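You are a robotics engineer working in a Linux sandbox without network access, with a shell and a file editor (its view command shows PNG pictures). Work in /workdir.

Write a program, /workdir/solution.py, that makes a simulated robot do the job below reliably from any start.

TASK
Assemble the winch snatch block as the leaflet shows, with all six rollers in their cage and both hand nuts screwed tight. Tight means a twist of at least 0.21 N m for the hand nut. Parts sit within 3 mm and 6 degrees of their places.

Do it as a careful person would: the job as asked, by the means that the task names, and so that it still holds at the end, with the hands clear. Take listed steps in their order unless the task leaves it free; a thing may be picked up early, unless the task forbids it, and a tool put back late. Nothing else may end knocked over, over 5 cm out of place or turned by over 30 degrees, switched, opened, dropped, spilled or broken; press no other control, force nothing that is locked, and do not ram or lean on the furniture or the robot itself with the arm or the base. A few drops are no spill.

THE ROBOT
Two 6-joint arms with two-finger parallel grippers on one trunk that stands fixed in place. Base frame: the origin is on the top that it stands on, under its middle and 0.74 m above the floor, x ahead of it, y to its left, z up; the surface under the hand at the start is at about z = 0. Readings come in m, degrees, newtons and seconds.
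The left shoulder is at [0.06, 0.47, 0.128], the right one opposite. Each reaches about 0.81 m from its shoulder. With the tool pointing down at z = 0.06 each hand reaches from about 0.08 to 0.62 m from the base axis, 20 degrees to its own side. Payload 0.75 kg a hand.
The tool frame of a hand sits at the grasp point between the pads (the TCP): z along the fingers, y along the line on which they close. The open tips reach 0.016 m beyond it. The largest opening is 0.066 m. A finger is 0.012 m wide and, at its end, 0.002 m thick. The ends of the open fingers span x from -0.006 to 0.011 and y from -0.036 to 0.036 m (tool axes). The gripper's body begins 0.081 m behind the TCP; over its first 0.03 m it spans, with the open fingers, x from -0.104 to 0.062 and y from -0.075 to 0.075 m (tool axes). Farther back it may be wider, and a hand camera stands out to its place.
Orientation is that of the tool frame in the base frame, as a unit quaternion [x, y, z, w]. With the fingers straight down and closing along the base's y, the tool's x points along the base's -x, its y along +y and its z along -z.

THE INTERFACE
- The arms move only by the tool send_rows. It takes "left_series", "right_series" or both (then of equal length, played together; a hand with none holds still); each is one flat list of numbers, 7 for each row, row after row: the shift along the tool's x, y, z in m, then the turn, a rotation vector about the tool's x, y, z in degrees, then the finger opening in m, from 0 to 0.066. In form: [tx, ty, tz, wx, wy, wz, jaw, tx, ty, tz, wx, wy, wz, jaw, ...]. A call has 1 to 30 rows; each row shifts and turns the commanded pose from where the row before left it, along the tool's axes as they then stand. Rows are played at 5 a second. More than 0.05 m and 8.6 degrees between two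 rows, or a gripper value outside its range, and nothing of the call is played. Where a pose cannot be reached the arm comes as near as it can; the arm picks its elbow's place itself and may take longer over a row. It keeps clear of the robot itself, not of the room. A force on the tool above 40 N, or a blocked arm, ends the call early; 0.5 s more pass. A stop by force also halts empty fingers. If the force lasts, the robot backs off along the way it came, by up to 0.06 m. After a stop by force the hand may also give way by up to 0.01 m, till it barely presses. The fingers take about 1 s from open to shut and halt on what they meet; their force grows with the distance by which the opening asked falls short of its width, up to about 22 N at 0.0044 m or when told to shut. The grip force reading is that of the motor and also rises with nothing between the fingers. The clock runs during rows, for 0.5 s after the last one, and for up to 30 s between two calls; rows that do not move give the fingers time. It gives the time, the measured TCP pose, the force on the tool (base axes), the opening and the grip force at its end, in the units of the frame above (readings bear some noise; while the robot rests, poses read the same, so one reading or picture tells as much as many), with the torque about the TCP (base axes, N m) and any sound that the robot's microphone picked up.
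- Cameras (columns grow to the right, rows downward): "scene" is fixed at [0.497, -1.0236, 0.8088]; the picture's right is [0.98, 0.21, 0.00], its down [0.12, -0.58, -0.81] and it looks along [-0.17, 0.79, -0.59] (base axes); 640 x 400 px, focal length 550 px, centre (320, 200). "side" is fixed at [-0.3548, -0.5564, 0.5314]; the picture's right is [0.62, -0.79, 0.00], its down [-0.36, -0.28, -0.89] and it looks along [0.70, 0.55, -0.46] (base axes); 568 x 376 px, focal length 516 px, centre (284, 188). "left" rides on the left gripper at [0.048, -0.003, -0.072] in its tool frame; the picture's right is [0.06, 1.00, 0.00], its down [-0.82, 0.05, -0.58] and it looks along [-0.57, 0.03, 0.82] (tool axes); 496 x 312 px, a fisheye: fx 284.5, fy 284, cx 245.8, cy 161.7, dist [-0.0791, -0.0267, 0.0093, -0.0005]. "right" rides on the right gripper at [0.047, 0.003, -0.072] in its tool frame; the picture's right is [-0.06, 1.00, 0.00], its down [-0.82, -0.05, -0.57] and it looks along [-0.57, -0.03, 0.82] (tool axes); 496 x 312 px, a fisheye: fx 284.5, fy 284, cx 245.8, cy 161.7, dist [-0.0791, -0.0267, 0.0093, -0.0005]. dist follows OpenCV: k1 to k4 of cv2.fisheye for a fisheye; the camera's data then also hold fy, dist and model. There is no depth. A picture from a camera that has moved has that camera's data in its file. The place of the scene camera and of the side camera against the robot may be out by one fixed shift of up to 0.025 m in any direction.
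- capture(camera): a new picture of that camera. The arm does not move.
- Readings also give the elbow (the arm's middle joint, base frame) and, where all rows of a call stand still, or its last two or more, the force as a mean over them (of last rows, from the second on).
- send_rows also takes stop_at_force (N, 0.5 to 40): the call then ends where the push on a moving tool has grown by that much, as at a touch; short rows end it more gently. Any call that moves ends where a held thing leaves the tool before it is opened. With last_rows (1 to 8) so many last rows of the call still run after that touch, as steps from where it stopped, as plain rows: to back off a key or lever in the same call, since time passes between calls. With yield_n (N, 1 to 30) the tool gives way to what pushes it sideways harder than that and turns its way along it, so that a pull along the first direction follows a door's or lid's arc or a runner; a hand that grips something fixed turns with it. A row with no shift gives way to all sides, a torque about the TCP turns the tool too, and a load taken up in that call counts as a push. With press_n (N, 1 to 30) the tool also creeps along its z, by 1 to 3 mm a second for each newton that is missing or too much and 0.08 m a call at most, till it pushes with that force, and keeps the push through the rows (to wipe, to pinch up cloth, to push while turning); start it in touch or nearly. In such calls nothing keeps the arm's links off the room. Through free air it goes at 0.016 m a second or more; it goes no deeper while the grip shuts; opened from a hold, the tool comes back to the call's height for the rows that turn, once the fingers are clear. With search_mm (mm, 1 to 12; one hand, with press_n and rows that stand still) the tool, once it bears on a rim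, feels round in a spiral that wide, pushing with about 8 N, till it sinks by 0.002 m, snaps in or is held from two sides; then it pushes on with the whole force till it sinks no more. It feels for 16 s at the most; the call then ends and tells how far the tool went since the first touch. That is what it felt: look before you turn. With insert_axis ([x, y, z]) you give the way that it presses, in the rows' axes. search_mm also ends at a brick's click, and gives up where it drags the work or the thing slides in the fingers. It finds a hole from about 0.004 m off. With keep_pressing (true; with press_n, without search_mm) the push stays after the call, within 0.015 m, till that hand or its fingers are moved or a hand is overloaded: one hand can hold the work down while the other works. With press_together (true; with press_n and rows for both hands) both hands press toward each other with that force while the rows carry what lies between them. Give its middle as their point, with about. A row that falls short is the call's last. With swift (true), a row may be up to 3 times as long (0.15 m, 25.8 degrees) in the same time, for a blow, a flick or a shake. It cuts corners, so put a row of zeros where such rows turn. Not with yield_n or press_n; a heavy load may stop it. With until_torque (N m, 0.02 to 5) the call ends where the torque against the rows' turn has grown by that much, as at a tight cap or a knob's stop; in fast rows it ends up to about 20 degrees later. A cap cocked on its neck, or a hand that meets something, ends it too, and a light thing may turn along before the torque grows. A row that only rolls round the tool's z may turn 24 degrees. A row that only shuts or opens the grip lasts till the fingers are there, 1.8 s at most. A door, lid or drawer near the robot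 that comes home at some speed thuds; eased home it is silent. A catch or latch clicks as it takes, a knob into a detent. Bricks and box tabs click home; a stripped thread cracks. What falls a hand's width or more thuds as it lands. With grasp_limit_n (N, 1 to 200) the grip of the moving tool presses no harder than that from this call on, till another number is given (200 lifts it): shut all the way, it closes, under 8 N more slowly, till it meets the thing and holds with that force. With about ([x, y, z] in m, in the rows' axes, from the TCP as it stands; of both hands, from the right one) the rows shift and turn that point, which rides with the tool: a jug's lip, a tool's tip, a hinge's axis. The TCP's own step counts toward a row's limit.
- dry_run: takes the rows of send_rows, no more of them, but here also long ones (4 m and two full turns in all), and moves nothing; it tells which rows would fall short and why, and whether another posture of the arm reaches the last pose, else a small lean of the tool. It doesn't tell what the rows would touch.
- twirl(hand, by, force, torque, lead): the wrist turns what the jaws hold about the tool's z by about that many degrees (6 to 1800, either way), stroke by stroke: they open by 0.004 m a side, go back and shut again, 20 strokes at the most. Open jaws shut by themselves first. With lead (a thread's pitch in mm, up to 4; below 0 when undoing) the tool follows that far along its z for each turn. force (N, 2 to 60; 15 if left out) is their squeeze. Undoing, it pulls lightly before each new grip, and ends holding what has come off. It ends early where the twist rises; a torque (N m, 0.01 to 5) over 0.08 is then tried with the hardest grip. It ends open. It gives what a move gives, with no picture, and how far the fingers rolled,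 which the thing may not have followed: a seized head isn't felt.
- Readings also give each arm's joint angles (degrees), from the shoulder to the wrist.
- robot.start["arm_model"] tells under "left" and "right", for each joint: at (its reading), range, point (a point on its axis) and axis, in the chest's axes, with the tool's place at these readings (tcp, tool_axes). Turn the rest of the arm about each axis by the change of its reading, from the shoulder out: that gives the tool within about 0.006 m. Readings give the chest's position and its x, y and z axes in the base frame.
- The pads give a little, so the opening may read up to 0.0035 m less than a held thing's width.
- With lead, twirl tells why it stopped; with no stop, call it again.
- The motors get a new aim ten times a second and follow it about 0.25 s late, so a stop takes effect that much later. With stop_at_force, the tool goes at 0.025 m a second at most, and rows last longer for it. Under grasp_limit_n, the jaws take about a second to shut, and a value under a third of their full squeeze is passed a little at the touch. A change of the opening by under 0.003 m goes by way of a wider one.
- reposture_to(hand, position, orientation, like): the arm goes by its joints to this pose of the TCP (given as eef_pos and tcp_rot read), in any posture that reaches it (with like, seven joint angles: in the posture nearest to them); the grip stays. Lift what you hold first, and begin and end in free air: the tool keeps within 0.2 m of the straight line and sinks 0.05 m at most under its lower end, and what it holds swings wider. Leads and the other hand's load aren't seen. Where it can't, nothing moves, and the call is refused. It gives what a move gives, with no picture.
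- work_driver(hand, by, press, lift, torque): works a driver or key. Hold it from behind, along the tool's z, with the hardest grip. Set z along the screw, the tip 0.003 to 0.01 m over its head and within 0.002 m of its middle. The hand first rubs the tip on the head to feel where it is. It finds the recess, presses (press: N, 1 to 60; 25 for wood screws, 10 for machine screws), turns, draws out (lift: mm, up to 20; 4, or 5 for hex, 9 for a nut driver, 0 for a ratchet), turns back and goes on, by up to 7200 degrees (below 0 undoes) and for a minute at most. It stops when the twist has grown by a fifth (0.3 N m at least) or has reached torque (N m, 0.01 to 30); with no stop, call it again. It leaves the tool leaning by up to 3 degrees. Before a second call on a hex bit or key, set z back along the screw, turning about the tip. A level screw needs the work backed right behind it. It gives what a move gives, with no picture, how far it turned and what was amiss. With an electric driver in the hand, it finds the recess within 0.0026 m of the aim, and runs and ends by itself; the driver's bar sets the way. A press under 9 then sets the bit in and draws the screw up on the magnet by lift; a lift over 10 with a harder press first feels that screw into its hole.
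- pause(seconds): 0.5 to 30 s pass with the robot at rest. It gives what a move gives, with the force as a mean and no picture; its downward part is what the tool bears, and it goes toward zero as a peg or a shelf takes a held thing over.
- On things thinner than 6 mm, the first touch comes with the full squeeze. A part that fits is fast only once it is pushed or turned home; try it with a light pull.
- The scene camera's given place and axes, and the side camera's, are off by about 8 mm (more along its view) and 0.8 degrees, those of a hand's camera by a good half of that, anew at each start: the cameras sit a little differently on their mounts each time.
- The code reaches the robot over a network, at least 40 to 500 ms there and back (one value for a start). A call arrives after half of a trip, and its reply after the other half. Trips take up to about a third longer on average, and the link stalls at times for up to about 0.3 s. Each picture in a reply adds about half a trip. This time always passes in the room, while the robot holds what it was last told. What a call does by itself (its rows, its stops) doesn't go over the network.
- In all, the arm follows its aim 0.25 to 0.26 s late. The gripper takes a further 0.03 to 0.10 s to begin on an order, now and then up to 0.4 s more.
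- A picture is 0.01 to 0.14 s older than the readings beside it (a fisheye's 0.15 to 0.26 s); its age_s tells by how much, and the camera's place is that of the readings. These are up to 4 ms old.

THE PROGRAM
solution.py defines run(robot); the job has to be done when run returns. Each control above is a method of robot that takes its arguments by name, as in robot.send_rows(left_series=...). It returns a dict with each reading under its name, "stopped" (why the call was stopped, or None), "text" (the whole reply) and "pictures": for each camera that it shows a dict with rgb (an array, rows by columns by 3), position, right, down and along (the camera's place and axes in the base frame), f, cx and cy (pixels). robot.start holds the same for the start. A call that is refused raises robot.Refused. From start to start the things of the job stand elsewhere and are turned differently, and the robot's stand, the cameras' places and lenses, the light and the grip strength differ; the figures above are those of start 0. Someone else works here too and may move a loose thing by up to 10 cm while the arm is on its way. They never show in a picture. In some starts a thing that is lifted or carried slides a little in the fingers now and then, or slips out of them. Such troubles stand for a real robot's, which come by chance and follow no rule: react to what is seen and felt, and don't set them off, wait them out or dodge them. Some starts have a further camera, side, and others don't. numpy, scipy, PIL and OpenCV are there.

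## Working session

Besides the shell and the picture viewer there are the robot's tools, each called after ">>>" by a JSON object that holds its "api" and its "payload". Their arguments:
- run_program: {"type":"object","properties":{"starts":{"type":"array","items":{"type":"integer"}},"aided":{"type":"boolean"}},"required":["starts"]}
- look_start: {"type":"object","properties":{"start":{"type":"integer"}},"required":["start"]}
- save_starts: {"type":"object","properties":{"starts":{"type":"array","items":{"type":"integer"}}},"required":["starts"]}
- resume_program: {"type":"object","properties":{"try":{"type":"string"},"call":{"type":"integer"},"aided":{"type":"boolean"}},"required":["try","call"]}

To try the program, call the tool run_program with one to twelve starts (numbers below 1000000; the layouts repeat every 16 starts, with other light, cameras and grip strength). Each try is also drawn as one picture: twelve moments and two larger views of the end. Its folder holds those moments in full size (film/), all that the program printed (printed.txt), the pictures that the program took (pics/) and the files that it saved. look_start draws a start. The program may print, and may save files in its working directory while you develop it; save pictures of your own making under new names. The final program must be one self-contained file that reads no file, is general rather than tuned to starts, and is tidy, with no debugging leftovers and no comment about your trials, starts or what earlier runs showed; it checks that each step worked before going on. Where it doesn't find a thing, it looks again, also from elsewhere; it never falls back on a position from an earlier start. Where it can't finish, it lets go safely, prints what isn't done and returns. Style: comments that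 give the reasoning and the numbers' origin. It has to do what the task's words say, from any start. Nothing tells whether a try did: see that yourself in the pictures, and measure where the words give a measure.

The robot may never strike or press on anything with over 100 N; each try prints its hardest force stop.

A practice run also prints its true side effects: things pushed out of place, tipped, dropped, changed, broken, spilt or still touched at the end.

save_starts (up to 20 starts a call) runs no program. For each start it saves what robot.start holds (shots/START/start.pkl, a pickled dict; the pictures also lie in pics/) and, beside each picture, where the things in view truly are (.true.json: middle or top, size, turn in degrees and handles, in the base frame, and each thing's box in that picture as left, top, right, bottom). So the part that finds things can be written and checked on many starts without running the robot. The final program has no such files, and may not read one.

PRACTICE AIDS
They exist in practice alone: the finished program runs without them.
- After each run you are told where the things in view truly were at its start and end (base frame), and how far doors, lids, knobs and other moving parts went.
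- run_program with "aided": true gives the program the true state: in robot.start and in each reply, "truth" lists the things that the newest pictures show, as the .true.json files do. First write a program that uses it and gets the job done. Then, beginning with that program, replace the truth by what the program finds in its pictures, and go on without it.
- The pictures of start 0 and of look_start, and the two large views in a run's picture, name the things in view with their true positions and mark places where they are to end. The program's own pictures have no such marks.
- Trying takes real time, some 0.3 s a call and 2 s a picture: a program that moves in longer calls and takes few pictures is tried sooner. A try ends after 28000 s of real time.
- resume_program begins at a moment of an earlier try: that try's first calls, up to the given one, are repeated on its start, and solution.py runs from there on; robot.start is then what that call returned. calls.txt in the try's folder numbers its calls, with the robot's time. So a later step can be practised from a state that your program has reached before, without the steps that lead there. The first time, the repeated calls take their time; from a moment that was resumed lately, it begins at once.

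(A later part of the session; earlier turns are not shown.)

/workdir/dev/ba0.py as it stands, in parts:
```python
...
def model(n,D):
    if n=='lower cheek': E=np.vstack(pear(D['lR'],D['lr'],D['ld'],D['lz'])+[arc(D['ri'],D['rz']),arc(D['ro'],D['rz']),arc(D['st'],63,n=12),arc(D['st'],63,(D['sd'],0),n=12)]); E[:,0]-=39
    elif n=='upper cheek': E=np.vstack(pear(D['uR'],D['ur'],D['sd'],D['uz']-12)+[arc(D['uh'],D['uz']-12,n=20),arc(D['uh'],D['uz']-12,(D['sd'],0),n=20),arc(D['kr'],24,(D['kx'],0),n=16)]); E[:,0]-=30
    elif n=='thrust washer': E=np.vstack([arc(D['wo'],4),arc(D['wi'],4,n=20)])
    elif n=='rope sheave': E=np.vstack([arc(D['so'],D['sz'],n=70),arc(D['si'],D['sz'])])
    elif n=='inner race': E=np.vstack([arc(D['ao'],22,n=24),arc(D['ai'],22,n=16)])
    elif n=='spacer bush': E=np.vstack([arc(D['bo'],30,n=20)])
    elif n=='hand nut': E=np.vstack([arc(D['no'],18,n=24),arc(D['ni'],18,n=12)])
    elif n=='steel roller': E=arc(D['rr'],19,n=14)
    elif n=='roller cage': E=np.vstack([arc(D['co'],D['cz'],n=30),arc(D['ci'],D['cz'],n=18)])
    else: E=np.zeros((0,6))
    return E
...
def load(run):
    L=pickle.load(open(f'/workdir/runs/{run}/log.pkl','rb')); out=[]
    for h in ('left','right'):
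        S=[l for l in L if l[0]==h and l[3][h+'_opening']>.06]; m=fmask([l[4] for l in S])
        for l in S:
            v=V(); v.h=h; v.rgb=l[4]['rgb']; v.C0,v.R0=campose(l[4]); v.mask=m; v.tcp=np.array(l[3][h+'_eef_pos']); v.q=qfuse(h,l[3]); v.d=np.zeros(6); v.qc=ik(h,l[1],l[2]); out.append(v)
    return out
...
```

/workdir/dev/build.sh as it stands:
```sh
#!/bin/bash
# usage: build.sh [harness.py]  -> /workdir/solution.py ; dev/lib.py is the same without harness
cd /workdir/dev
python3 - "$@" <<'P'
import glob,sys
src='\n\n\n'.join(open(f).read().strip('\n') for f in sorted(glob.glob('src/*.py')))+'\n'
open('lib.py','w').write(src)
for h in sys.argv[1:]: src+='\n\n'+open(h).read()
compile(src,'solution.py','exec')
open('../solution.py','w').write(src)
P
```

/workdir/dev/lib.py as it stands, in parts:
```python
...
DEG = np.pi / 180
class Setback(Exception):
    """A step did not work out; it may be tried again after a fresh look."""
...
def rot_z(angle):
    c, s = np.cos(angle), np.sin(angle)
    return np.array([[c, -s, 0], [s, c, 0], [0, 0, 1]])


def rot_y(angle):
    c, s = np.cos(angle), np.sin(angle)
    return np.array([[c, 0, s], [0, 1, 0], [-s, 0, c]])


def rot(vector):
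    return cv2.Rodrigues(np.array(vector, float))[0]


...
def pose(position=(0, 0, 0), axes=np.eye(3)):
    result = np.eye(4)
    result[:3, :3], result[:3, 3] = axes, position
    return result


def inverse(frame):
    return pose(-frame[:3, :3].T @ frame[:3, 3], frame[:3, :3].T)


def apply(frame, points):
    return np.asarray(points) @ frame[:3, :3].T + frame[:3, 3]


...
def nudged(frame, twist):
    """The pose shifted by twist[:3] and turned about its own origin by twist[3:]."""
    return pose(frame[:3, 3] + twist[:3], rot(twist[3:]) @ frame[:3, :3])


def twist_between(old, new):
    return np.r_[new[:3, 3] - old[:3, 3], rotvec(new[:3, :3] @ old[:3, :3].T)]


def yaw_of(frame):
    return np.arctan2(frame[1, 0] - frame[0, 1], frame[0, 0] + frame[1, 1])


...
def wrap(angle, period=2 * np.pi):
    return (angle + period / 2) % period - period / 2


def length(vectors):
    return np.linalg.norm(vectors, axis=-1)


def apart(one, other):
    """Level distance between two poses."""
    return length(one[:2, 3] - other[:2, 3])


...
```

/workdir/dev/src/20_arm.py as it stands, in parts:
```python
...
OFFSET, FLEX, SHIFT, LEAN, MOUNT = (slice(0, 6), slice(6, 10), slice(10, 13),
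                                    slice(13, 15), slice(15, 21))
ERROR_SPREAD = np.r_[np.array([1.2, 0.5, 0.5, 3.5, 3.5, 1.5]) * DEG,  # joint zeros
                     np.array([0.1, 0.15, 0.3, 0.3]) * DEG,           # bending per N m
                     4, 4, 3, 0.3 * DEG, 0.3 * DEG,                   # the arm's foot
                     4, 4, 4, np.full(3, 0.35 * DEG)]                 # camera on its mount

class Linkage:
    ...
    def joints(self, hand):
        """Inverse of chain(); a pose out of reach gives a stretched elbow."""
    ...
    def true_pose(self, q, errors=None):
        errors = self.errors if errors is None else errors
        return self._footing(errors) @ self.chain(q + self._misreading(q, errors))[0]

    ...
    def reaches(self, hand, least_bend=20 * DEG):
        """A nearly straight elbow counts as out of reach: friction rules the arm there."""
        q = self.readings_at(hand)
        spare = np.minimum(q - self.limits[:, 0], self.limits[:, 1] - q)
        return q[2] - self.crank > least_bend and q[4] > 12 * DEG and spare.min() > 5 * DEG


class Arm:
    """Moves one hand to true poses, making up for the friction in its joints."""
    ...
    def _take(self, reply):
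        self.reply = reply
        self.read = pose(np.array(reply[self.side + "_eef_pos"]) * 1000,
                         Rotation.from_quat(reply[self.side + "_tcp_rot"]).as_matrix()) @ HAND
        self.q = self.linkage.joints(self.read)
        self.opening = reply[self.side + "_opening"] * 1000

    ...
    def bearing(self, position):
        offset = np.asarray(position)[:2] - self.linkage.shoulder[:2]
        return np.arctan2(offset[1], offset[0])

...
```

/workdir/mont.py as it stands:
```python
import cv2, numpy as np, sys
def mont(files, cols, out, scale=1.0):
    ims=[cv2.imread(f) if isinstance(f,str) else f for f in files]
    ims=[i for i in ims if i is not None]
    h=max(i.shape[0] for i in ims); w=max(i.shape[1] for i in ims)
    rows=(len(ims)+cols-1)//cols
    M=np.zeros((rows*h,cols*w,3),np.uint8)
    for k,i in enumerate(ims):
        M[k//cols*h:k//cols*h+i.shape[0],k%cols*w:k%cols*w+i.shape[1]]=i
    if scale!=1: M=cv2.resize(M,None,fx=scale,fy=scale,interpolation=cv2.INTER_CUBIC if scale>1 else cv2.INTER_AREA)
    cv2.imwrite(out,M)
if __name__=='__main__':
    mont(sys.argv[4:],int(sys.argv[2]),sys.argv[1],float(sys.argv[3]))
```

View /workdir/v/a.png

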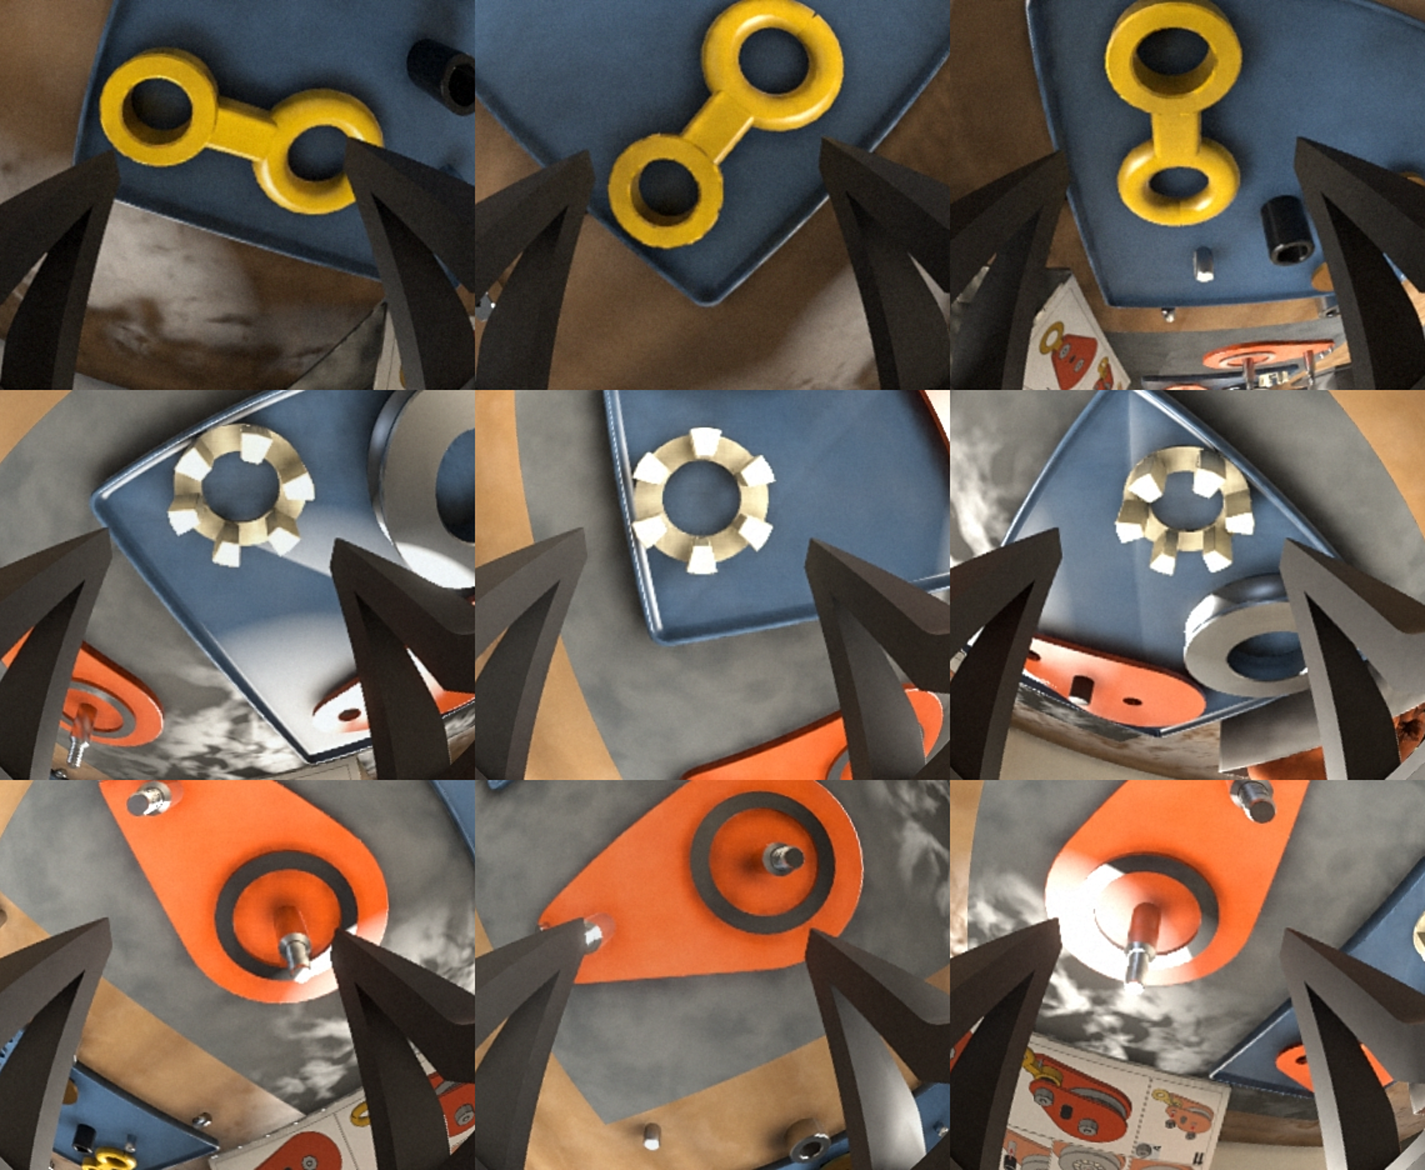

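```bash
cd /workdir; cat > dev/src/15_shapes.py <<'E'
# ------------------------------------------------------------------------------ shapes
# All dimensions were triangulated from hand-camera pictures. Polished sides mirror the
# bench, so mostly the rims of top faces serve as edges. An edge point is a row of
# (position, tangent, reach): the outline of a rounded body lies "reach" off its centre line.

def arc(radius, z, centre=(0, 0), span=(0, 2 * np.pi), reach=0):
    count = max(3, int((span[1] - span[0]) * (1.6 + radius / 6)))
    a = span[0] + (np.arange(count) + 0.5) / count * (span[1] - span[0])
    return np.c_[centre[0] + radius * np.cos(a), centre[1] + radius * np.sin(a),
                 np.full(count, z), -np.sin(a), np.cos(a), np.zeros(count), np.full(count, reach)]


def straight(start, end, count, reach=0):
    start, way = np.array(start, float), np.subtract(end, start)
    steps = (np.arange(count)[:, None] + 0.5) / count
    return np.c_[start + steps * way, np.tile([*way / length(way), reach], (count, 1))]


def polar(radius, angle, z=0):
    return np.array([radius * np.cos(angle), radius * np.sin(angle), z])


def tube(inner, outer, bottom, top, centre=(0, 0)):
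    """An upright hollow cylinder; bodies are unions of these."""
    return [centre[0], centre[1], inner or -np.inf, outer, bottom, top]


def cheek_rim(span, z):
    """A cheek is the hull of a disc of 61 mm radius and one of 26 mm, "span" apart."""
    a = np.arccos((61 - 26) / span)
    return [arc(61, z, span=(a, 2 * np.pi - a)), arc(26, z, (span, 0), (-a, a)),
            *(straight(polar(61, s, z), polar(26, s, z) + (span, 0, 0), 20) for s in (a, -a))]


def cheek_plate(span, top):
    return [tube(0, 61 - 35 * t, 0, top, (span * t, 0)) for t in (0, 0.4, 0.75, 1)]


def prong_top(angle):
    span = (angle - 12 * DEG, angle + 12 * DEG)
    return [arc(16.5, 20, span=span), arc(28, 20, span=span),
            *(straight(polar(17, a, 20), polar(27.5, a, 20), 4) for a in span)]


class Shape:
    """A kind of part. Its origin is on its main axis, at its underside."""

    def __init__(self, name, edges, tubes, period=0, levels=(0, 4)):
        self.name, self.edges, self.tubes = name, np.vstack(edges), np.array(tubes, float)
        self.period = period * DEG   # the turn after which it looks the same; 0 if round
        self.levels = levels         # heights it may rest at: bench 0, tray 4, riser 12
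        self.height = self.tubes[:, 5].max()
        self.radius = (length(self.tubes[:, :2]) + self.tubes[:, 3]).max()


STUD_2 = (95, 0)
KNOB = (47.5, 0)
PRONGS = np.arange(6) * 60 * DEG + 30 * DEG
LOWER_CHEEK = Shape(
    "lower cheek",
    [*cheek_rim(113, 8), arc(29.7, 12), arc(40, 12), arc(4, 62), arc(4, 62, STUD_2)],
    [*cheek_plate(113, 8), tube(29.7, 40, 8, 12),
     *(tube(0, r, 8, top, at) for at in ((0, 0), STUD_2) for r, top in ((7.5, 43), (5, 62))),
     *(tube(0, 2.5, 8, 20, (128, y)) for y in (-11, 11))], 360, (0,))
UPPER_CHEEK = Shape(
    "upper cheek", [*cheek_rim(95, 6), arc(7.8, 6), arc(7.8, 6, STUD_2), arc(8, 24, KNOB)],
    [*cheek_plate(95, 6), tube(0, 8, 6, 24, KNOB)], 360, (0, 4, 12))
WASHER = Shape("washer", [arc(28, 4), arc(8.2, 4)], [tube(8.2, 28, 0, 4)], 0, (0, 4, 12))
SHEAVE = Shape("sheave", [arc(54.5, 21), arc(29, 21)], [tube(29, 55, 0, 21)])
RACE = Shape("inner race", [arc(15.75, 22), arc(8.3, 22)], [tube(8.3, 16, 0, 22)])
CAGE = Shape(
    "cage", [arc(28.2, 2), arc(16.3, 2), *(e for a in PRONGS for e in prong_top(a))],
    [tube(16.3, 28.2, 0, 2), *(tube(0, 0.22 * r, 2, 20, polar(r, a))
                               for a in PRONGS for r in (20, 23.5))], 60)
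ROLLER = Shape("roller", [arc(5.2, 19)], [tube(0, 6, 0, 19)])
BUSH = Shape("bush", [arc(12.2, 30), arc(8.3, 30), arc(12.2, 0)], [tube(8.3, 12.2, 0, 30)])
EYE = Shape(
    "eye",
    [arc(22, 16), arc(13, 16), arc(21, 8, (66, 0), reach=-7),
     arc(21, 8, (66, 0), (-2.7, 2.7), 7),
     *(straight((23, y, 13), (38, y, 13), 4) for y in (-8, 8))],
    [tube(13, 22, 0, 16), tube(14, 28, 4, 12, (66, 0)),
     *(tube(0, 8, 2, 14, (x, 0)) for x in (25, 35))], 360)
NUT = Shape("hand nut", [arc(15, 18), arc(4.5, 18)], [tube(4.5, 16, 0, 18)])


class Part:
    def __init__(self, shape, frame):
        self.shape, self.pose = shape, frame
        self.support = 0.0   # the share of its visible edges that the last fit found

    @property
    def position(self):
        return self.pose[:3, 3]

    def distance(self, points):
        """About how far these points lie outside the body; below zero inside."""
        local = apply(inverse(self.pose), points).astype(np.float32)
        x, y, z = local[..., 0], local[..., 1], local[..., 2]
        result = np.inf
        for cx, cy, inner, outer, bottom, top in self.shape.tubes.tolist():
            r = np.hypot(x - cx, y - cy)
            result = np.minimum(result, np.maximum(np.maximum(r - outer, inner - r),
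                                                   np.maximum(z - top, bottom - z)))
        return result


# Cross-sections of a finger: height, from x, to x, and inner and outer side beyond the jaw.
FINGER = np.array([(0, -5, 5, 0, 1.8), (34, -13, 17.3, 3.3, 16.4), (49, -18, 22.6, 4.8, 26),
                   (62, -25, 27, 6, 26), (80, -25, 33, 8, 26)])


def finger_corners(opening, side):
    return np.array([[(x, side * (opening / 2 + y), z) for x in (x0, x1) for y in (y0, y1)]
                     for z, x0, x1, y0, y1 in FINGER])


def finger_edges(opening):
    """The fingers' outline as their own camera sees it."""
    lines = [((-3.3, -0.09, 0.07), (3.3, -0.09, -0.02), 8),
             ((5.55, 0.07, 1.58), (22.6, 4.81, 48.9), 29),
             ((-5.41, 2.7, 2.35), (-11.75, 16.4, 33.9), 28)]
    return np.vstack([straight(*(np.add(line[:2], (0, opening / 2, 0)) * (1, side, 1)), line[2])
                      for line in lines for side in (-1, 1)])
E
cat > dev/src/30_view.py <<'E'
# ---------------------------------------------------------------------------- pictures

# Brightness and two colour differences; the latter weigh more, since shadows spare them.
OPPONENT = np.array([[0.58, 0.58, 0.58], [1.2, -1.2, 0], [0.6, 0.6, -1.2]], np.float32)
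LEVELS = 32   # colours are kept as 16-bit integers with this many steps a grey level


def camera_pose(picture):
    axes = np.array([picture["right"], picture["down"], picture["along"]]).T
    return pose(np.array(picture["position"]) * 1000, Rotation.from_matrix(axes).as_matrix())


def sample(image, pixels):
    """The image at a two-dimensional array of pixel positions; zero outside it."""
    return cv2.remap(image, np.ascontiguousarray(pixels, np.float32), None, cv2.INTER_LINEAR)


class View:
    """One picture of a hand's fisheye camera, with the arm's readings at that moment."""

    def __init__(self, arm, picture):
        self.arm, self.q, self.opening = arm, arm.q, arm.opening
        self.focal = np.array([picture["f"], picture["fy"]])
        self.centre = np.array([picture["cx"], picture["cy"]])
        self.distortion = [*picture["dist"][::-1], 1]
        # A root curve evens out the contrast between shade and glare.
        tones = 24 * np.sqrt(np.asarray(picture["rgb"], np.float32) + 15)
        colours = cv2.GaussianBlur(tones @ OPPONENT.T, (0, 0), 0.8)
        self.colours = (colours * LEVELS).astype(np.int16)
        self.grain = np.median(length(np.diff(colours[:150], axis=1)))
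        self.place()

    def camera_with(self, errors):
        hand = self.arm.linkage.true_pose(self.q, errors)
        return hand @ pose(axes=rot(errors[MOUNT])) @ self.arm.mount

    def place(self):
        """Works out where the camera stood, and which pixels the fingers leave clear."""
        self.hand = self.arm.linkage.true_pose(self.q)
        self.camera = self.camera_with(self.arm.linkage.errors)
        clear = np.zeros(self.colours.shape[:2], np.uint8)
        cv2.circle(clear, tuple(self.centre.astype(int).tolist()), 272, 1, -1)   # the lens's rim
        for side in (-1, 1):
            corners = finger_corners(self.opening, side)
            for lower, upper in zip(corners, corners[1:]):
                pixels = self.project(apply(self.hand, np.linspace(lower, upper, 5)))
                cv2.fillConvexPoly(clear, cv2.convexHull(np.int32(pixels.reshape(-1, 2))), 0)
        self.clear = cv2.erode(clear, np.ones((7, 7), np.uint8), borderValue=0)

    def project(self, points, camera=None):
        camera = self.camera if camera is None else camera
        local = (points - camera[:3, 3]) @ camera[:3, :3]
        off_axis = np.hypot(local[..., 0], local[..., 1]) + 1e-9
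        angle = np.minimum(np.arctan2(off_axis, local[..., 2]), 1.35)
        scale = angle * np.polyval(self.distortion, angle * angle) / off_axis
        return self.centre + self.focal * local[..., :2] * scale[..., None]

    def outline(self, edges, frame):
        """Where edge points of a body lie: in space, in the picture, and the normals there."""
        points, tangents = apply(frame, edges[:, :3]), edges[:, 3:6] @ frame[:3, :3].T
        aside = np.cross(points - self.camera[:3, 3], tangents)
        points = points + aside * (edges[:, 6] / length(aside))[:, None]
        pixels = self.project(points)
        normals = (self.project(points + 0.1 * tangents) - pixels)[:, ::-1] * (1, -1)
        return points, pixels, normals / (length(normals)[:, None] + 1e-9)

    def visible_outline(self, part, others=()):
        """The same for those edge points that neither fingers nor parts hide."""
        points, pixels, normals = self.outline(part.shape.edges, part.pose)
        seen = np.flatnonzero(sample(self.clear, pixels[None])[0])
        sights = self.camera[:3, 3] - points[seen]
        steps = np.r_[1:10:1.5, 10:70:3][:, None, None]
        on_the_way = points[seen] + steps * sights / length(sights)[:, None]
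        free = np.ones(len(seen), bool)
        for body in {part, *others}:
            if len(seen) and apart(body.pose, part.pose) < body.shape.radius + part.shape.radius + 30:
                free &= body.distance(on_the_way).min(axis=0) > -0.7
        return points[seen[free]], pixels[seen[free]], normals[seen[free]]

    def find_edges(self, pixels, normals, reach):
        """Seeks an edge along each normal; gives its offset in pixels and its clarity, 0 to 1."""
        offsets = np.arange(-reach - 1, reach + 1.1, 0.5)
        line = pixels[:, None] + offsets[:, None] * normals[:, None]
        tangents = (normals[:, ::-1] * (1, -1))[:, None]
        left, middle, right = (sample(self.colours, line + 1.2 * s * tangents) / LEVELS
                               for s in (-1, 0, 1))
        profile = (left + middle + right) / 3
        slope = length(profile[:, 2:] - profile[:, :-2])
        askew = length(right - left)[:, 2:-2] / 2.4
        before, at, after, offsets = slope[:, :-2], slope[:, 1:-1], slope[:, 2:], offsets[2:-2]
        peaks = np.where((at >= before) & (at > after) & (at > 1.7 * askew), at, 0)
        best = np.arange(len(at)), (peaks * np.exp(-(offsets / reach) ** 2)).argmax(axis=1)
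        vertex = (after - before)[best] / (4 * (2 * at - before - after)[best] + 1e-6)
        clarity = peaks[best] ** 4 / (peaks[best] ** 4 + (2.5 * self.grain) ** 4)
        return offsets[best[1]] + np.clip(vertex, -0.25, 0.25), clarity

    def plan(self, corner, size, z):
        """The picture laid onto the plane at height z, 1 mm a pixel, and where that is valid."""
        xs, ys = (corner[i] + np.arange(0, size[i], 4) + 1.5 for i in (0, 1))
        grid = np.stack([*np.meshgrid(xs, ys), np.full((len(ys), len(xs)), z)], axis=-1)
        pixels = self.project(grid).astype(np.float32)
        # Beyond 50 degrees from the vertical a picture is too coarse to be of use.
        steep = length(grid - self.camera[:3, 3]) < (self.camera[2, 3] - z) / np.cos(50 * DEG)
        pixels, steep = (cv2.resize(m, None, fx=4, fy=4)[:size[1], :size[0]]
                         for m in (pixels, steep.astype(np.uint8)))
        return (sample(self.colours, pixels).astype(np.float32) / LEVELS,
                sample(self.clear, pixels) * steep)
E
python3 - <<'E'
s=open('/workdir/dev/src/20_arm.py').read()
s=s.replace("slice(15, 21))","slice(15, 18))").replace("4, 4, 4, np.full(3, 0.35 * DEG)]                 # camera on its mount","np.full(3, 0.35 * DEG)]                          # camera on its mount")
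open('/workdir/dev/src/20_arm.py','w').write(s)
E
dev/build.sh
cat > dev/off.py <<'E'
# offline helpers built on lib
import sys,pickle,glob,json,time; sys.path.insert(0,'/workdir/dev'); sys.path.insert(0,'/workdir')
import lib
from lib import *
from mont import mont
np.set_printoptions(precision=2,suppress=True,linewidth=200)
class Fake:
    def __init__(s,start): s.start=start
def mkview(arm,reply,pic):
    arm._take(reply); v=View(arm,pic); v.rgb=pic['rgb']; return v
def survey(d):
    st,log=pickle.load(open(d+'/survey.pkl','rb')); arms={s:Arm(Fake(st),s) for s in ('left','right')}
    return st,arms,[mkview(arms[s],r,p) for s,r,p in log]
NAMES={'lower cheek':(LOWER_CHEEK,39),'upper cheek':(UPPER_CHEEK,30),'thrust washer':(WASHER,0),'rope sheave':(SHEAVE,0),'inner race':(RACE,0),'roller cage':(CAGE,0),'steel roller':(ROLLER,0),'spacer bush':(BUSH,0),'anchor eye':(EYE,36),'hand nut':(NUT,0)}
def truth(s):
    seen={}
    for f in glob.glob(f'/workdir/shots/{s%16}/pics/*.true.json'):
        for t in json.load(open(f))['things']: seen[(t['name'],tuple(t['centre']))]=t
    return [Part(NAMES[t['name']][0],pose((t['centre'][0]*1000,t['centre'][1]*1000,t['foot_top_z'][0]*1000),rot_z(t['yaw']*DEG))@pose((-NAMES[t['name']][1],0,0))) for t in (seen[k] for k in sorted(seen)) if t['name'] in NAMES]
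def draw(v,parts=(),z=1,mask=False,pts=None,crop=None,col=(0,255,0)):
    im=cv2.resize(np.ascontiguousarray(v.rgb[:,:,::-1]),None,fx=z,fy=z,interpolation=cv2.INTER_CUBIC)
    if mask:
        c,_=cv2.findContours(cv2.resize(v.clear,None,fx=z,fy=z),cv2.RETR_LIST,cv2.CHAIN_APPROX_NONE); cv2.drawContours(im,c,-1,(255,0,255),1)
    P=[v.visible_outline(p,parts)[1] for p in parts]+([pts] if pts is not None else [])
    for px in P:
        for a,b in ((px+.5)*z-.5).round().astype(int):
            if 0<=a<496*z-1 and 0<=b<312*z-1: im[b:b+1+(z>2),a:a+1+(z>2)]=col
    if crop is not None:
        c=(v.project(crop[0])*z).astype(int); im=cv2.getRectSubPix(im,(crop[1],crop[1]),(float(c[0]),float(c[1])))
    return im
E
cat > /tmp/a.py <<'E'
from off import *
st,arms,V=survey('runs/006_start1')
print([round(float(v.grain),1) for v in V])
mont([draw(v,truth(1),1,True,v.outline(finger_edges(v.opening),v.hand)[1]) for v in (V[4],V[21])],2,'v/a.png',1.5)
# survey optimisation
for side,box in (('right',(60,640,-430,70)),('left',(60,540,-40,470))):
    a=arms[side]; v=[v for v in V if v.arm is a][0]
    G=np.array([(x,y,20) for x in np.arange(box[0],box[1],20) for y in np.arange(box[2],box[3],20)])
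    G=G[(length(G[:,:2]-a.linkage.shoulder[:2])>130)&(length(G[:,:2])>90)&~((G[:,0]>530)&(G[:,1]>-135))]
    C=[]
    for x in range(150,481,30):
      for y in range(-420,421,35):
        for yaw in range(-180,180,30):
          for tilt in (0,15,30):
            h=pose((x,y,180),rot_z(yaw*DEG)@rot_y(tilt*DEG)); r=length(h[:2,3]-a.linkage.shoulder[:2])
            if r<270 or not a.linkage.reaches(h,30*DEG) or abs(a.linkage.joints(h)[5])>150*DEG: continue
            B=apply(h,[(130,0,110),(130,0,200),(0,0,220),(-70,0,100),(0,80,110),(0,-80,110)])
            if length(B[:,:2]).min()<130 or length(B[:,:2]-a.linkage.shoulder[:2]).min()<200 or B[:,0].max()>570: continue
            cam=h@a.mount; d=G-cam[:3,3]; c=-d[:,2]/length(d)
            C.append(((x,y,yaw,tilt),sample(cv2.erode(v.clear,np.ones((25,25),np.uint8),borderValue=0),v.project(G,cam)[None])[0]*np.clip((c-.62)/.25,0,1)))
    M=np.array([c[1] for c in C]); N=12 if side=='right' else 9; sel=[]
    f=lambda tot:np.exp(-.8*tot).sum(-1)
    for it in range(N*5):
        if len(sel)==N: sel.pop(0)
        sel.append(f(M[sel].sum(0)+M).argmin())
    tot=M[sel].sum(0); print(side,len(C),np.percentile(tot,[0,2,10,50]),G[tot.argsort()[:3],:2].tolist())
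    print(sorted([(round(wrap(C[i][0][2]*DEG-a.bearing(C[i][0]))/DEG),C[i][0]) for i in sel]))
E
PYTHONPATH=dev python3 /tmp/a.py
```

```text
Traceback (most recent call last):
  File "/tmp/a.py", line 1, in <module>
    from off import *
  File "/workdir/dev/off.py", line 3, in <module>
    import lib
  File "/workdir/dev/lib.py", line 10, in <module>
    import cv2
ModuleNotFoundError: No module named 'cv2'
```

View /workdir/v/a.png

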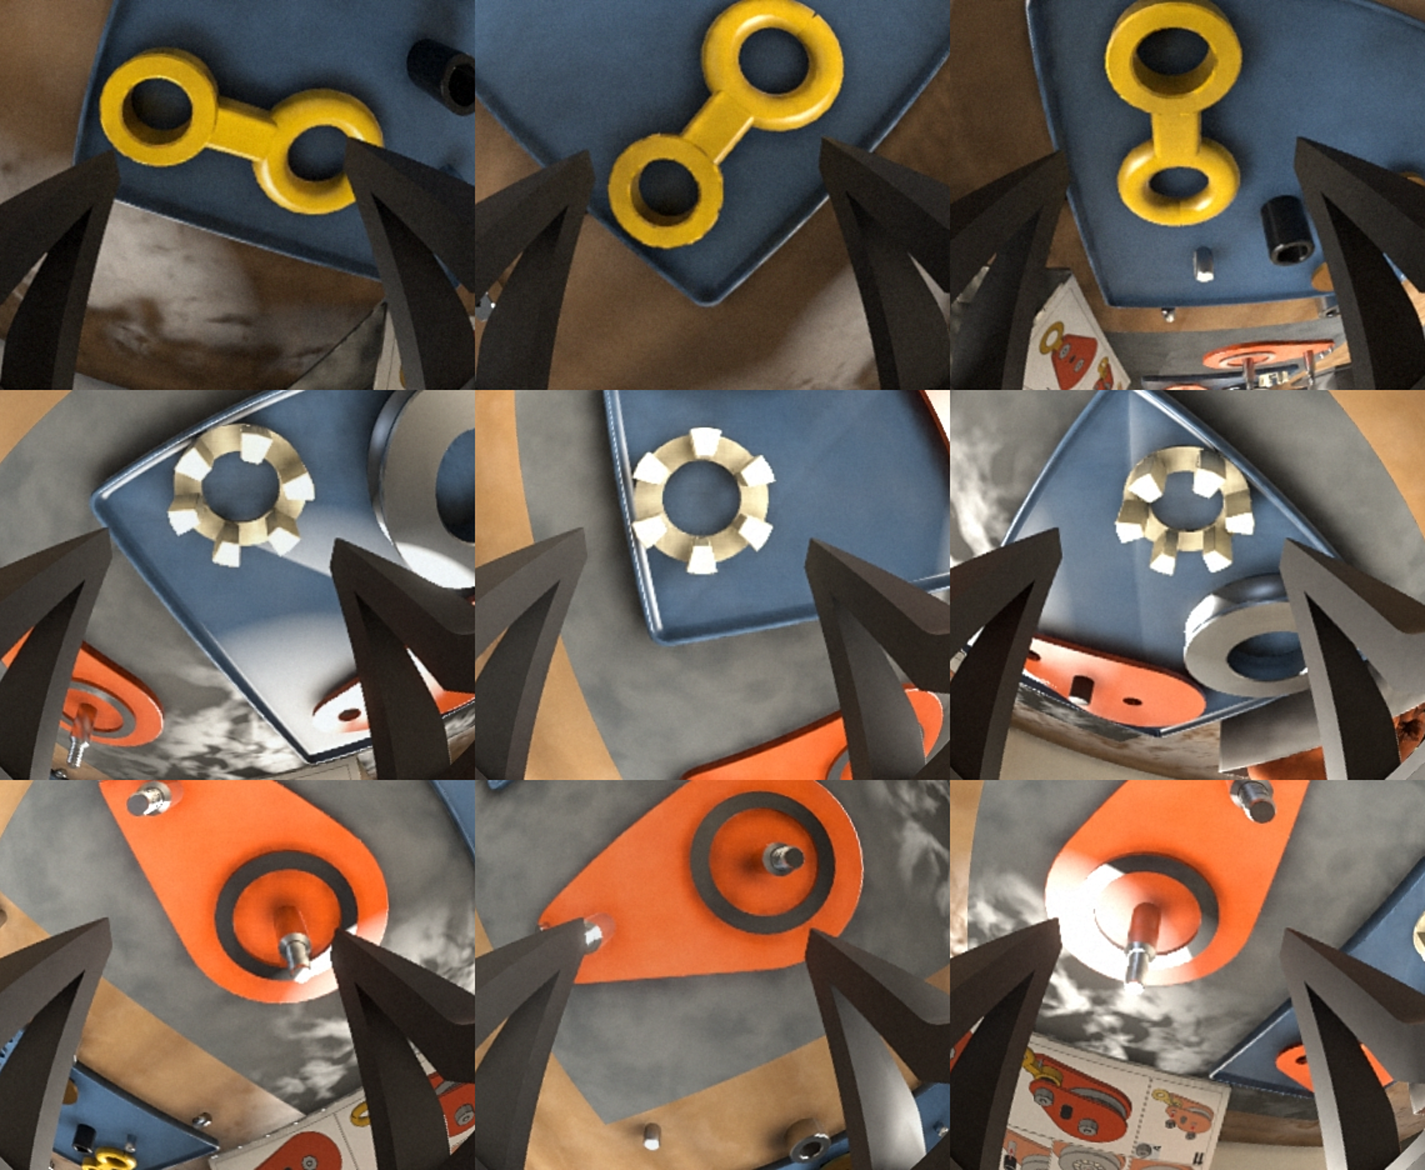

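```bash
cd /workdir; cat > py <<'E'
#!/bin/bash
cd /workdir; PYTHONPATH=$PYTHONPATH:/workdir/dev OPENBLAS_NUM_THREADS=1 exec python3 "$@"
E
chmod +x py; time ./py /tmp/a.py
```

```text
[2.5, 1.4, 1.4, 1.6, 1.9, 1.6, 0.9, 1.6, 1.6, 1.6, 2.1, 2.0, 1.2, 1.3, 1.5, 1.5, 1.9, 1.4, 1.1, 2.2, 1.5, 2.2, 1.7, 1.6]
right 2664 [0.76 1.1  1.82 3.1 ] [[620, -150], [620, -170], [620, -190]]
[(-93, (300, -315, -60, 30)), (-84, (480, -280, -60, 15)), (-75, (180, -35, 0, 30)), (-68, (390, -210, -30, 15)), (-65, (180, -210, 0, 30)), (52, (240, -35, 120, 15)), (56, (240, -105, 120, 30)), (58, (420, -245, 90, 15)), (63, (360, -315, 90, 30)), (70, (480, -315, 90, 30)), (95, (270, -175, 150, 15)), (130, (420, -35, -180, 30))]
left 2663 [0.6  1.02 1.55 2.74] [[120, 340], [180, 400], [200, 420]]
[(-150, (450, 245, -180, 15)), (-117, (210, 175, -180, 30)), (-95, (270, 175, -150, 15)), (-73, (450, 350, -90, 30)), (-56, (240, 105, -120, 30)), (71, (210, 35, 0, 30)), (90, (330, 315, 60, 30)), (123, (300, 315, 90, 15)), (136, (450, 70, 90, 30))]
real	0m11.823s
user	0m11.200s
sys	0m0.532s
```

```bash
cd /workdir; cat > dev/src/40_fit.py <<'E'
# ------------------------------------------------------------- fitting parts to pictures

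def spread(level=5.0, height=2.0, tilt=0.2, turn=10.0):
    """How far a pose may be off, as a twist; tilt and turn are given in degrees."""
    return np.array([level, level, height, tilt * DEG, tilt * DEG, turn * DEG])


def edge_equations(view, part, others, reach):
    """For each visible edge point: how far off it is found, how clearly, and how its
    picture moves with a twist of the part."""
    points, pixels, normals = view.visible_outline(part, others)
    if not len(points):
        return np.zeros(0), np.zeros(0), np.zeros((0, 6))
    shifted = view.project(points + 0.01 * np.eye(3)[:, None])
    by_shift = ((shifted - pixels) * normals).sum(axis=-1).T / 0.01
    return (*view.find_edges(pixels, normals, reach),
            np.c_[by_shift, np.cross(points - part.position, by_shift)])


def robust_step(slopes, misses, weights, scale, stiffness, pull):
    """Least squares that discounts misses beyond "scale", tied to "pull" by a prior."""
    step = np.zeros(len(pull))
    for widen in (3, 1.7, 1, 1):
        trust = weights / (1 + ((misses - slopes @ step) / (scale * widen)) ** 2)
        information = slopes.T @ (slopes * trust[:, None]) + stiffness
        step = np.linalg.solve(information, slopes.T @ (trust * misses) + stiffness @ pull)
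    return step, information


def refine(part, views, freedom, others=(), reaches=(4, 2.5, 1.5), expected=None):
    """Fits a part's pose to the edges in the pictures; gives the share of edges found."""
    expected = part.pose if expected is None else expected
    for reach in reaches:
        misses, clarity, slopes = map(np.concatenate, zip(
            *(edge_equations(view, part, others, reach) for view in views)))
        step, _ = robust_step(slopes, misses, clarity, reach / 4, np.diag(freedom ** -2),
                              twist_between(part.pose, expected))
        part.pose = nudged(part.pose, step)
    found = clarity * np.exp(-((misses - slopes @ step) / 0.9) ** 2)
    # A part of which little is in view cannot earn full support.
    part.support = found.sum() / max(len(found), 0.4 * len(part.shape.edges))
    return part.support


def edge_field(colours, grain, blur):
    """Each pixel's edge direction as a doubled-angle vector, of length 1 on a clear edge.

    Doubling the angle makes light-on-dark and dark-on-light alike, as steel requires.
    """
    smooth = cv2.GaussianBlur(colours, (0, 0), blur)
    gx, gy = (cv2.Sobel(smooth, cv2.CV_32F, *d, scale=1 / 8) for d in ((1, 0), (0, 1)))
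    xx, yy, xy = (cv2.transform(a * b, np.ones((1, 3))) for a, b in ((gx, gx), (gy, gy), (gx, gy)))
    return np.dstack([xx - yy, 2 * xy]) / (xx + yy + np.float32(2 * grain / blur) ** 2)[..., None]


def doubled(normals):
    return np.c_[normals[:, 0] ** 2 - normals[:, 1] ** 2, 2 * normals[:, 0] * normals[:, 1]]


def shift_scores(view, points, normals, shifts, blur, clear=1):
    """How well an outline matches the picture's edges after each of these shifts in space."""
    field = edge_field(view.colours.astype(np.float32) / LEVELS, view.grain, blur)
    found = sample(field * np.atleast_3d(np.float32(clear)), view.project(points + shifts[:, None]))
    return (found * doubled(normals)).sum(axis=(1, 2))


def lattice(extents, step):
    return np.array(list(itertools.product(
        *(step * np.arange(-(extent // step), extent // step + 1) for extent in extents))))


# -------------------------------------------------------------------------- calibration

def fit_mount(arm, views):
    """Finds where the camera sits from the outline of the fingers in its own pictures."""
    def outlines():
        return [(v, *v.outline(finger_edges(v.opening), v.hand)) for v in views]

    def shift_fingers(shift):
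        arm.mount = pose(-shift) @ arm.mount
        for view in views:
            view.place()

    for extent, step, blur in ((13, 1.6, 3.5), (2, 0.5, 1.5)):
        shifts = lattice([extent] * 3, step)
        shift_fingers(shifts[np.argmax(sum(
            shift_scores(view, points[::2], normals[::2], shifts @ view.hand[:3, :3].T, blur)
            for view, points, _, normals in outlines()[::2]))])
    for reach in (3, 2):
        equations = []
        for view, points, pixels, normals in outlines():
            shifted = view.project(points + 0.01 * view.hand[:3, :3].T[:, None])
            equations.append((((shifted - pixels) * normals).sum(axis=-1).T / 0.01,
                              *view.find_edges(pixels, normals, reach)))
        slopes, misses, clarity = map(np.concatenate, zip(*equations))
        shift_fingers(robust_step(slopes, misses, clarity, 0.5, np.eye(3), np.zeros(3))[0])


def camera_twists(view):
    """How the camera moves, about the base's origin, with each of its arm's error terms."""
    errors = view.arm.linkage.errors
    moves = [view.camera_with(errors + step) @ inverse(view.camera)
             for step in 1e-4 * np.eye(len(errors))]
    return np.array([twist_between(np.eye(4), move) for move in moves]).T / 1e-4


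def matching_spots(plans, reach):
    """Spots on the bench that two pictures both show: their indices and the two positions."""
    half = 12
    for i, (image, valid) in enumerate(plans):
        inner = cv2.erode(valid, np.ones((2 * half + 1,) * 2, np.uint8))
        corners = cv2.goodFeaturesToTrack(image[..., 0], 40, 0.01, 14, mask=inner, blockSize=9)
        for x, y in [] if corners is None else corners[:, 0].astype(int):
            if min(x, y, valid.shape[1] - x, valid.shape[0] - y) <= half + reach:
                continue
            patch = image[y - half:y + half + 1, x - half:x + half + 1]
            window = np.s_[y - half - reach:y + half + reach + 1,
                           x - half - reach:x + half + reach + 1]
            for j, (other, other_valid) in enumerate(plans):
                if j == i or not other_valid[y, x]:
                    continue
                likeness = cv2.matchTemplate(other[window], patch, cv2.TM_CCOEFF_NORMED)
                _, peak, _, (u, v) = cv2.minMaxLoc(likeness)
                if (peak > 0.8 and 0 < min(u, v) and max(u, v) < 2 * reach
                        and other_valid[window][v:v + 2 * half, u:u + 2 * half].all()):
                    fine = [(c - a) / (2 * (2 * peak - a - c) + 1e-9)
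                            for a, _, c in (likeness[v, u - 1:u + 2], likeness[v - 1:v + 2, u])]
                    yield i, j, np.array([x, y]), np.array([x + u, y + v]) - reach + fine


def calibrate_roughly(arm, views):
    """Sets the arm's error terms so that its pictures agree about the bench."""
    linkage, level = arm.linkage, 6
    for reach in (36, 14, 8):
        plans = [(np.clip(image * 0.4 + (-50, 128, 128), 0, 255).astype(np.uint8), valid)
                 for image, valid in (view.plan(*BENCH, level) for view in views)]
        twists = [camera_twists(view) for view in views]
        slopes, misses = [], []
        for i, j, *spots in matching_spots(plans, reach):
            moves, leans = [], []
            for k, spot in zip((i, j), spots):
                point = np.r_[spot + BENCH[0], level]
                sight = point - views[k].camera[:3, 3]
                move = twists[k][:3] + np.cross(twists[k][3:].T, point).T
                leans.append(sight[:2] / sight[2])
                moves.append(move[:2] - np.outer(leans[-1], move[2]))
            # A spot's height is known to some 7 mm only, which blurs it along the parallax.
            parallax = leans[0] - leans[1]
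            along = parallax / length(parallax)
            axes = np.array([along / np.hypot(1, 7 * length(parallax)), along[::-1] * (1, -1)])
            slopes.extend(axes @ (moves[0] - moves[1]))
            misses.extend(axes @ (spots[1] - spots[0]))
        if len(misses) < 40:
            raise Setback(f"the {arm.side} camera's pictures do not match up")
        linkage.errors = linkage.errors + robust_step(
            np.array(slopes), np.array(misses), 0.5, reach / 14, np.diag(ERROR_SPREAD ** -2),
            -linkage.errors)[0]
        for view in views:
            view.place()


def calibrate_finely(arm, scenes, reaches=(3, 2, 1.5)):
    """Fits the error terms together with the parts' poses; a scene is (views, parts).

    That the parts rest level, at known heights, fixes the hand's tilt and height.
    """
    linkage, terms = arm.linkage, len(ERROR_SPREAD)
    sightings = [(part, views, parts) for views, parts in scenes for part in parts]
    twists = {view: camera_twists(view) for views, _ in scenes for view in views}
    stiffness = np.diag(np.r_[ERROR_SPREAD, np.tile(spread(20, 0.5, 0.1), len(sightings))] ** -2)
    for reach in reaches:
        equations, pull = [], [-linkage.errors]
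        for k, (part, views, others) in enumerate(sightings):
            pull.append(twist_between(part.pose, resting_pose(part)))
            for view in views:
                misses, clarity, by_twist = edge_equations(view, part, others, reach)
                shift, turn = twists[view][:3], twists[view][3:]
                slopes = np.zeros((len(misses), len(stiffness)))
                slopes[:, :terms] = -by_twist @ np.r_[shift + np.cross(turn.T, part.position).T, turn]
                slopes[:, terms + 6 * k:terms + 6 * k + 6] = by_twist
                equations.append((slopes, misses, clarity))
        slopes, misses, clarity = map(np.concatenate, zip(*equations))
        # Neighbouring edge points share their errors, hence the low weight.
        step, _ = robust_step(slopes, misses, 0.3 * clarity, reach / 4, stiffness, np.concatenate(pull))
        linkage.errors = linkage.errors + step[:terms]
        for (part, *_), twist in zip(sightings, step[terms:].reshape(-1, 6)):
            part.pose = nudged(part.pose, twist)
        for view in twists:
            view.place()


def resting_pose(part):
    """The part's pose made level and put at the nearest height that it can rest at."""
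    level = min(part.shape.levels, key=lambda z: abs(z - part.position[2]))
    return pose((*part.position[:2], level), rot_z(yaw_of(part.pose)))
E
cat >> dev/src/15_shapes.py <<'E'


# The part of the bench that the arms can reach: its corner and its size.
BENCH = np.array([(10, -500), (700, 1020)])
E
dev/build.sh; cat > /tmp/a.py <<'E'
from off import *
ims=[]
for s in (1,10):
    st,arms,V=survey(f'runs/006_start{s}'); T=truth(s)
    for a in arms.values():
        W=[v for v in V if v.arm is a]; t=time.time(); m0=a.mount[:3,3].copy()
        fit_mount(a,W); print(m0,a.mount[:3,3],time.time()-t)
        calibrate_roughly(a,W); print(a.linkage.errors/ERROR_SPREAD,time.time()-t)
        P=[]
        for p in truth(s):
            p0=p.pose; sh=lattice((12,12,0),1.5)
            sc=sum(shift_scores(v,o[0],o[2],sh,2,v.clear) for v in W for o in [v.visible_outline(p)] if len(o[0]))
            p.pose=pose(sh[np.argmax(sc)])@p.pose
            refine(p,W,spread(5,5,.2,10))
            if p.support>.3: P.append(p); print('  ',p.shape.name,p.position-p0[:3,3],round(p.support,2))
        t=time.time(); calibrate_finely(a,[(W,P)]); print(a.linkage.errors/ERROR_SPREAD,time.time()-t)
        print([round(float(refine(p,W,spread(5,5,.2,10))),2) for p in P])
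        v=W[4 if a.side=='left' else 9]; ims.append(draw(v,P,2,True,v.outline(finger_edges(v.opening),v.hand)[1]))
mont(ims,2,'v/a.png',.8)
E
./py /tmp/a.py
```

```text
[-44.23  -2.08  85.75] [-48.75  -2.77  88.87] 0.43932509422302246
[ 0.15  0.61  0.07  1.02 -0.5   1.03  0.51 -0.02 -0.03 -0.11  0.    0.   -3.44 -0.57  1.48  0.12 -0.19 -0.2 ] 8.569100141525269
   hand nut [-9.62 15.88  0.73] 0.39
   lower cheek [-2.8   4.69 -4.08] 0.76
   cage [-4.06 10.27 -8.51] 0.76
   sheave [-8.06  6.08 -5.95] 0.73
   roller [ 0.2   9.07 -4.91] 0.75
   roller [ 1.82 -1.54  1.81] 0.33
   washer [ 0.94  9.32 -7.94] 0.7
   upper cheek [-9.62  8.14 -8.8 ] 0.78
[-0.05 -0.48  0.46  0.97 -0.6   1.05  0.32  0.01  0.01 -0.16 -0.02  0.03 -1.66 -1.6   0.23  0.47  0.41 -0.2 ] 0.3633291721343994
[0.71, 0.84, 0.78, 0.76, 0.75, 0.0, 0.71, 0.85]
[-43.43   2.62  86.15] [-43.23   9.34  91.2 ] 0.40087342262268066
[-0.2   0.03  0.08  0.28  0.01 -2.14  0.19 -0.57 -0.06 -0.01  0.    0.   -2.19 -0.53  1.45  0.61 -0.32  0.65] 8.160051584243774
   eye [ 1.01 -0.81 -5.92] 0.73
   hand nut [-0.51 -3.77 -5.24] 0.72
   inner race [ 0.07 -1.14 -9.47] 0.7
   lower cheek [ 0.84 -2.71 -6.24] 0.87
   cage [ 0.11 -4.08 -6.22] 0.64
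   bush [-0.03 -0.92 -6.96] 0.44
   roller [ 1.21 -1.37 -4.52] 0.76
   roller [ 1.75 -1.72 -4.23] 0.84
   roller [ 1.23 -1.5  -7.49] 0.7
   roller [ 1.19 -0.86 -6.33] 0.83
   roller [-2.83 -6.11 -1.78] 0.72
   roller [-0.6  -0.75 -5.56] 0.81
   washer [ 1.06 -1.2  -6.2 ] 0.8
   washer [ 1.07 -1.24 -6.53] 0.79
[-0.05 -0.89 -0.26  0.31 -0.03 -2.2  -0.36 -0.12 -0.52  0.06 -0.04 -0.03 -1.89  0.12 -0.89  0.49  0.05  0.55] 0.29847216606140137
[0.77, 0.75, 0.67, 0.76, 0.67, 0.44, 0.42, 0.72, 0.7, 0.82, 0.85, 0.79, 0.8, 0.75]
[-45.67  -3.06  86.02] [-45.83  -5.    91.76] 0.2576165199279785
[-0.2  -0.06  0.05  0.44  0.24 -1.31  0.18 -0.23 -0.34 -0.55 -0.   -0.   -1.71 -1.19  0.85  0.54 -0.42  0.28] 6.559075117111206
   lower cheek [-1.68 -2.44 -2.83] 0.73
   cage [-2.64 -0.83 -3.83] 0.6
   sheave [-4.19 -3.53 -3.39] 0.62
   bush [-1.99 -1.23 -2.4 ] 0.55
   roller [0.21 3.38 0.74] 0.62
   roller [-14.19   4.83   0.23] 0.34
   roller [-3.43  1.73 -0.48] 0.42
   washer [-1.8   0.57 -2.77] 0.64
   upper cheek [-3.6  -2.02 -4.79] 0.83
[-0.01 -0.66  0.14  0.44  0.22 -1.32  0.12 -0.16 -0.27 -0.1  -0.01  0.02 -0.98 -2.89  2.06  0.79 -0.14  0.39] 0.28209543228149414
[0.76, 0.62, 0.64, 0.55, 0.65, 0.29, 0.47, 0.65, 0.84]
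[-43.03   3.57  86.15] [-41.08   0.84  92.6 ] 0.27776026725769043
[-0.48  0.18 -0.49  0.11  0.56  0.6   0.14 -0.59  0.07 -0.34 -0.    0.   -1.98 -0.7   1.94 -0.2   0.23 -0.05] 7.28190016746521
   eye [-1.5   1.88 -5.47] 0.69
   hand nut [-2.11  3.76 -4.52] 0.66
   inner race [-1.18  5.15 -2.23] 0.75
   lower cheek [ 1.31  1.81 -7.28] 0.65
   cage [-0.73 -0.93 -4.93] 0.5
   bush [-1.78 -0.18 -4.27] 0.44
   roller [-0.81  3.88 -4.49] 0.66
   roller [-0.34  3.25 -5.57] 0.53
   roller [-1.41  2.23 -5.37] 0.47
   roller [-3.36  3.29 -5.13] 0.57
   roller [-2.62  2.46 -5.46] 0.6
   roller [-1.36 -0.1  -4.26] 0.48
   washer [-2.13  2.68 -6.15] 0.7
   washer [-1.46  2.78 -6.85] 0.64
[ 0.01 -0.15 -0.74  0.13  0.57  0.6  -0.45 -0.46 -0.77  0.27 -0.02 -0.04 -1.18  0.48  2.25 -0.37  0.29 -0.14] 0.45943140983581543
[0.7, 0.67, 0.74, 0.74, 0.53, 0.5, 0.63, 0.55, 0.5, 0.55, 0.55, 0.7, 0.71, 0.67]
```

```bash
cd /workdir; cat > /tmp/b.py <<'E'
from off import *
R=[]
for s in range(16):
    st=pickle.load(open(f'shots/{s}/start.pkl','rb'))
    for h in ('left','right'):
        a=Arm(Fake(st),h); m0=a.mount[:3,3].copy(); fit_mount(a,[mkview(a,st,st['pictures'][h])]); R.append(a.mount[:3,3]-m0)
R=np.array(R); print(R.mean(0),R.std(0)); print(R[:,2]); print(R[[2,3,20,21]])
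E
./py /tmp/b.py
```

```text
[ 0.33 -0.27  0.93] [3.73 3.5  4.26]
[  6.02   1.92   3.17   5.26   0.78  -3.08  -3.18  -0.07   6.71   1.93  -6.91  -0.56 -10.     1.6    3.74  -1.21   0.68  -1.73  -0.12   1.58   5.86   6.64   0.6    1.86  11.01  -2.94   0.14  -7.37
   3.95   0.21   0.49   2.9 ]
[[-4.53 -0.69  3.17]
 [ 0.12  6.66  5.26]
 [-0.18 -1.96  5.86]
 [ 1.93 -2.78  6.64]]
```

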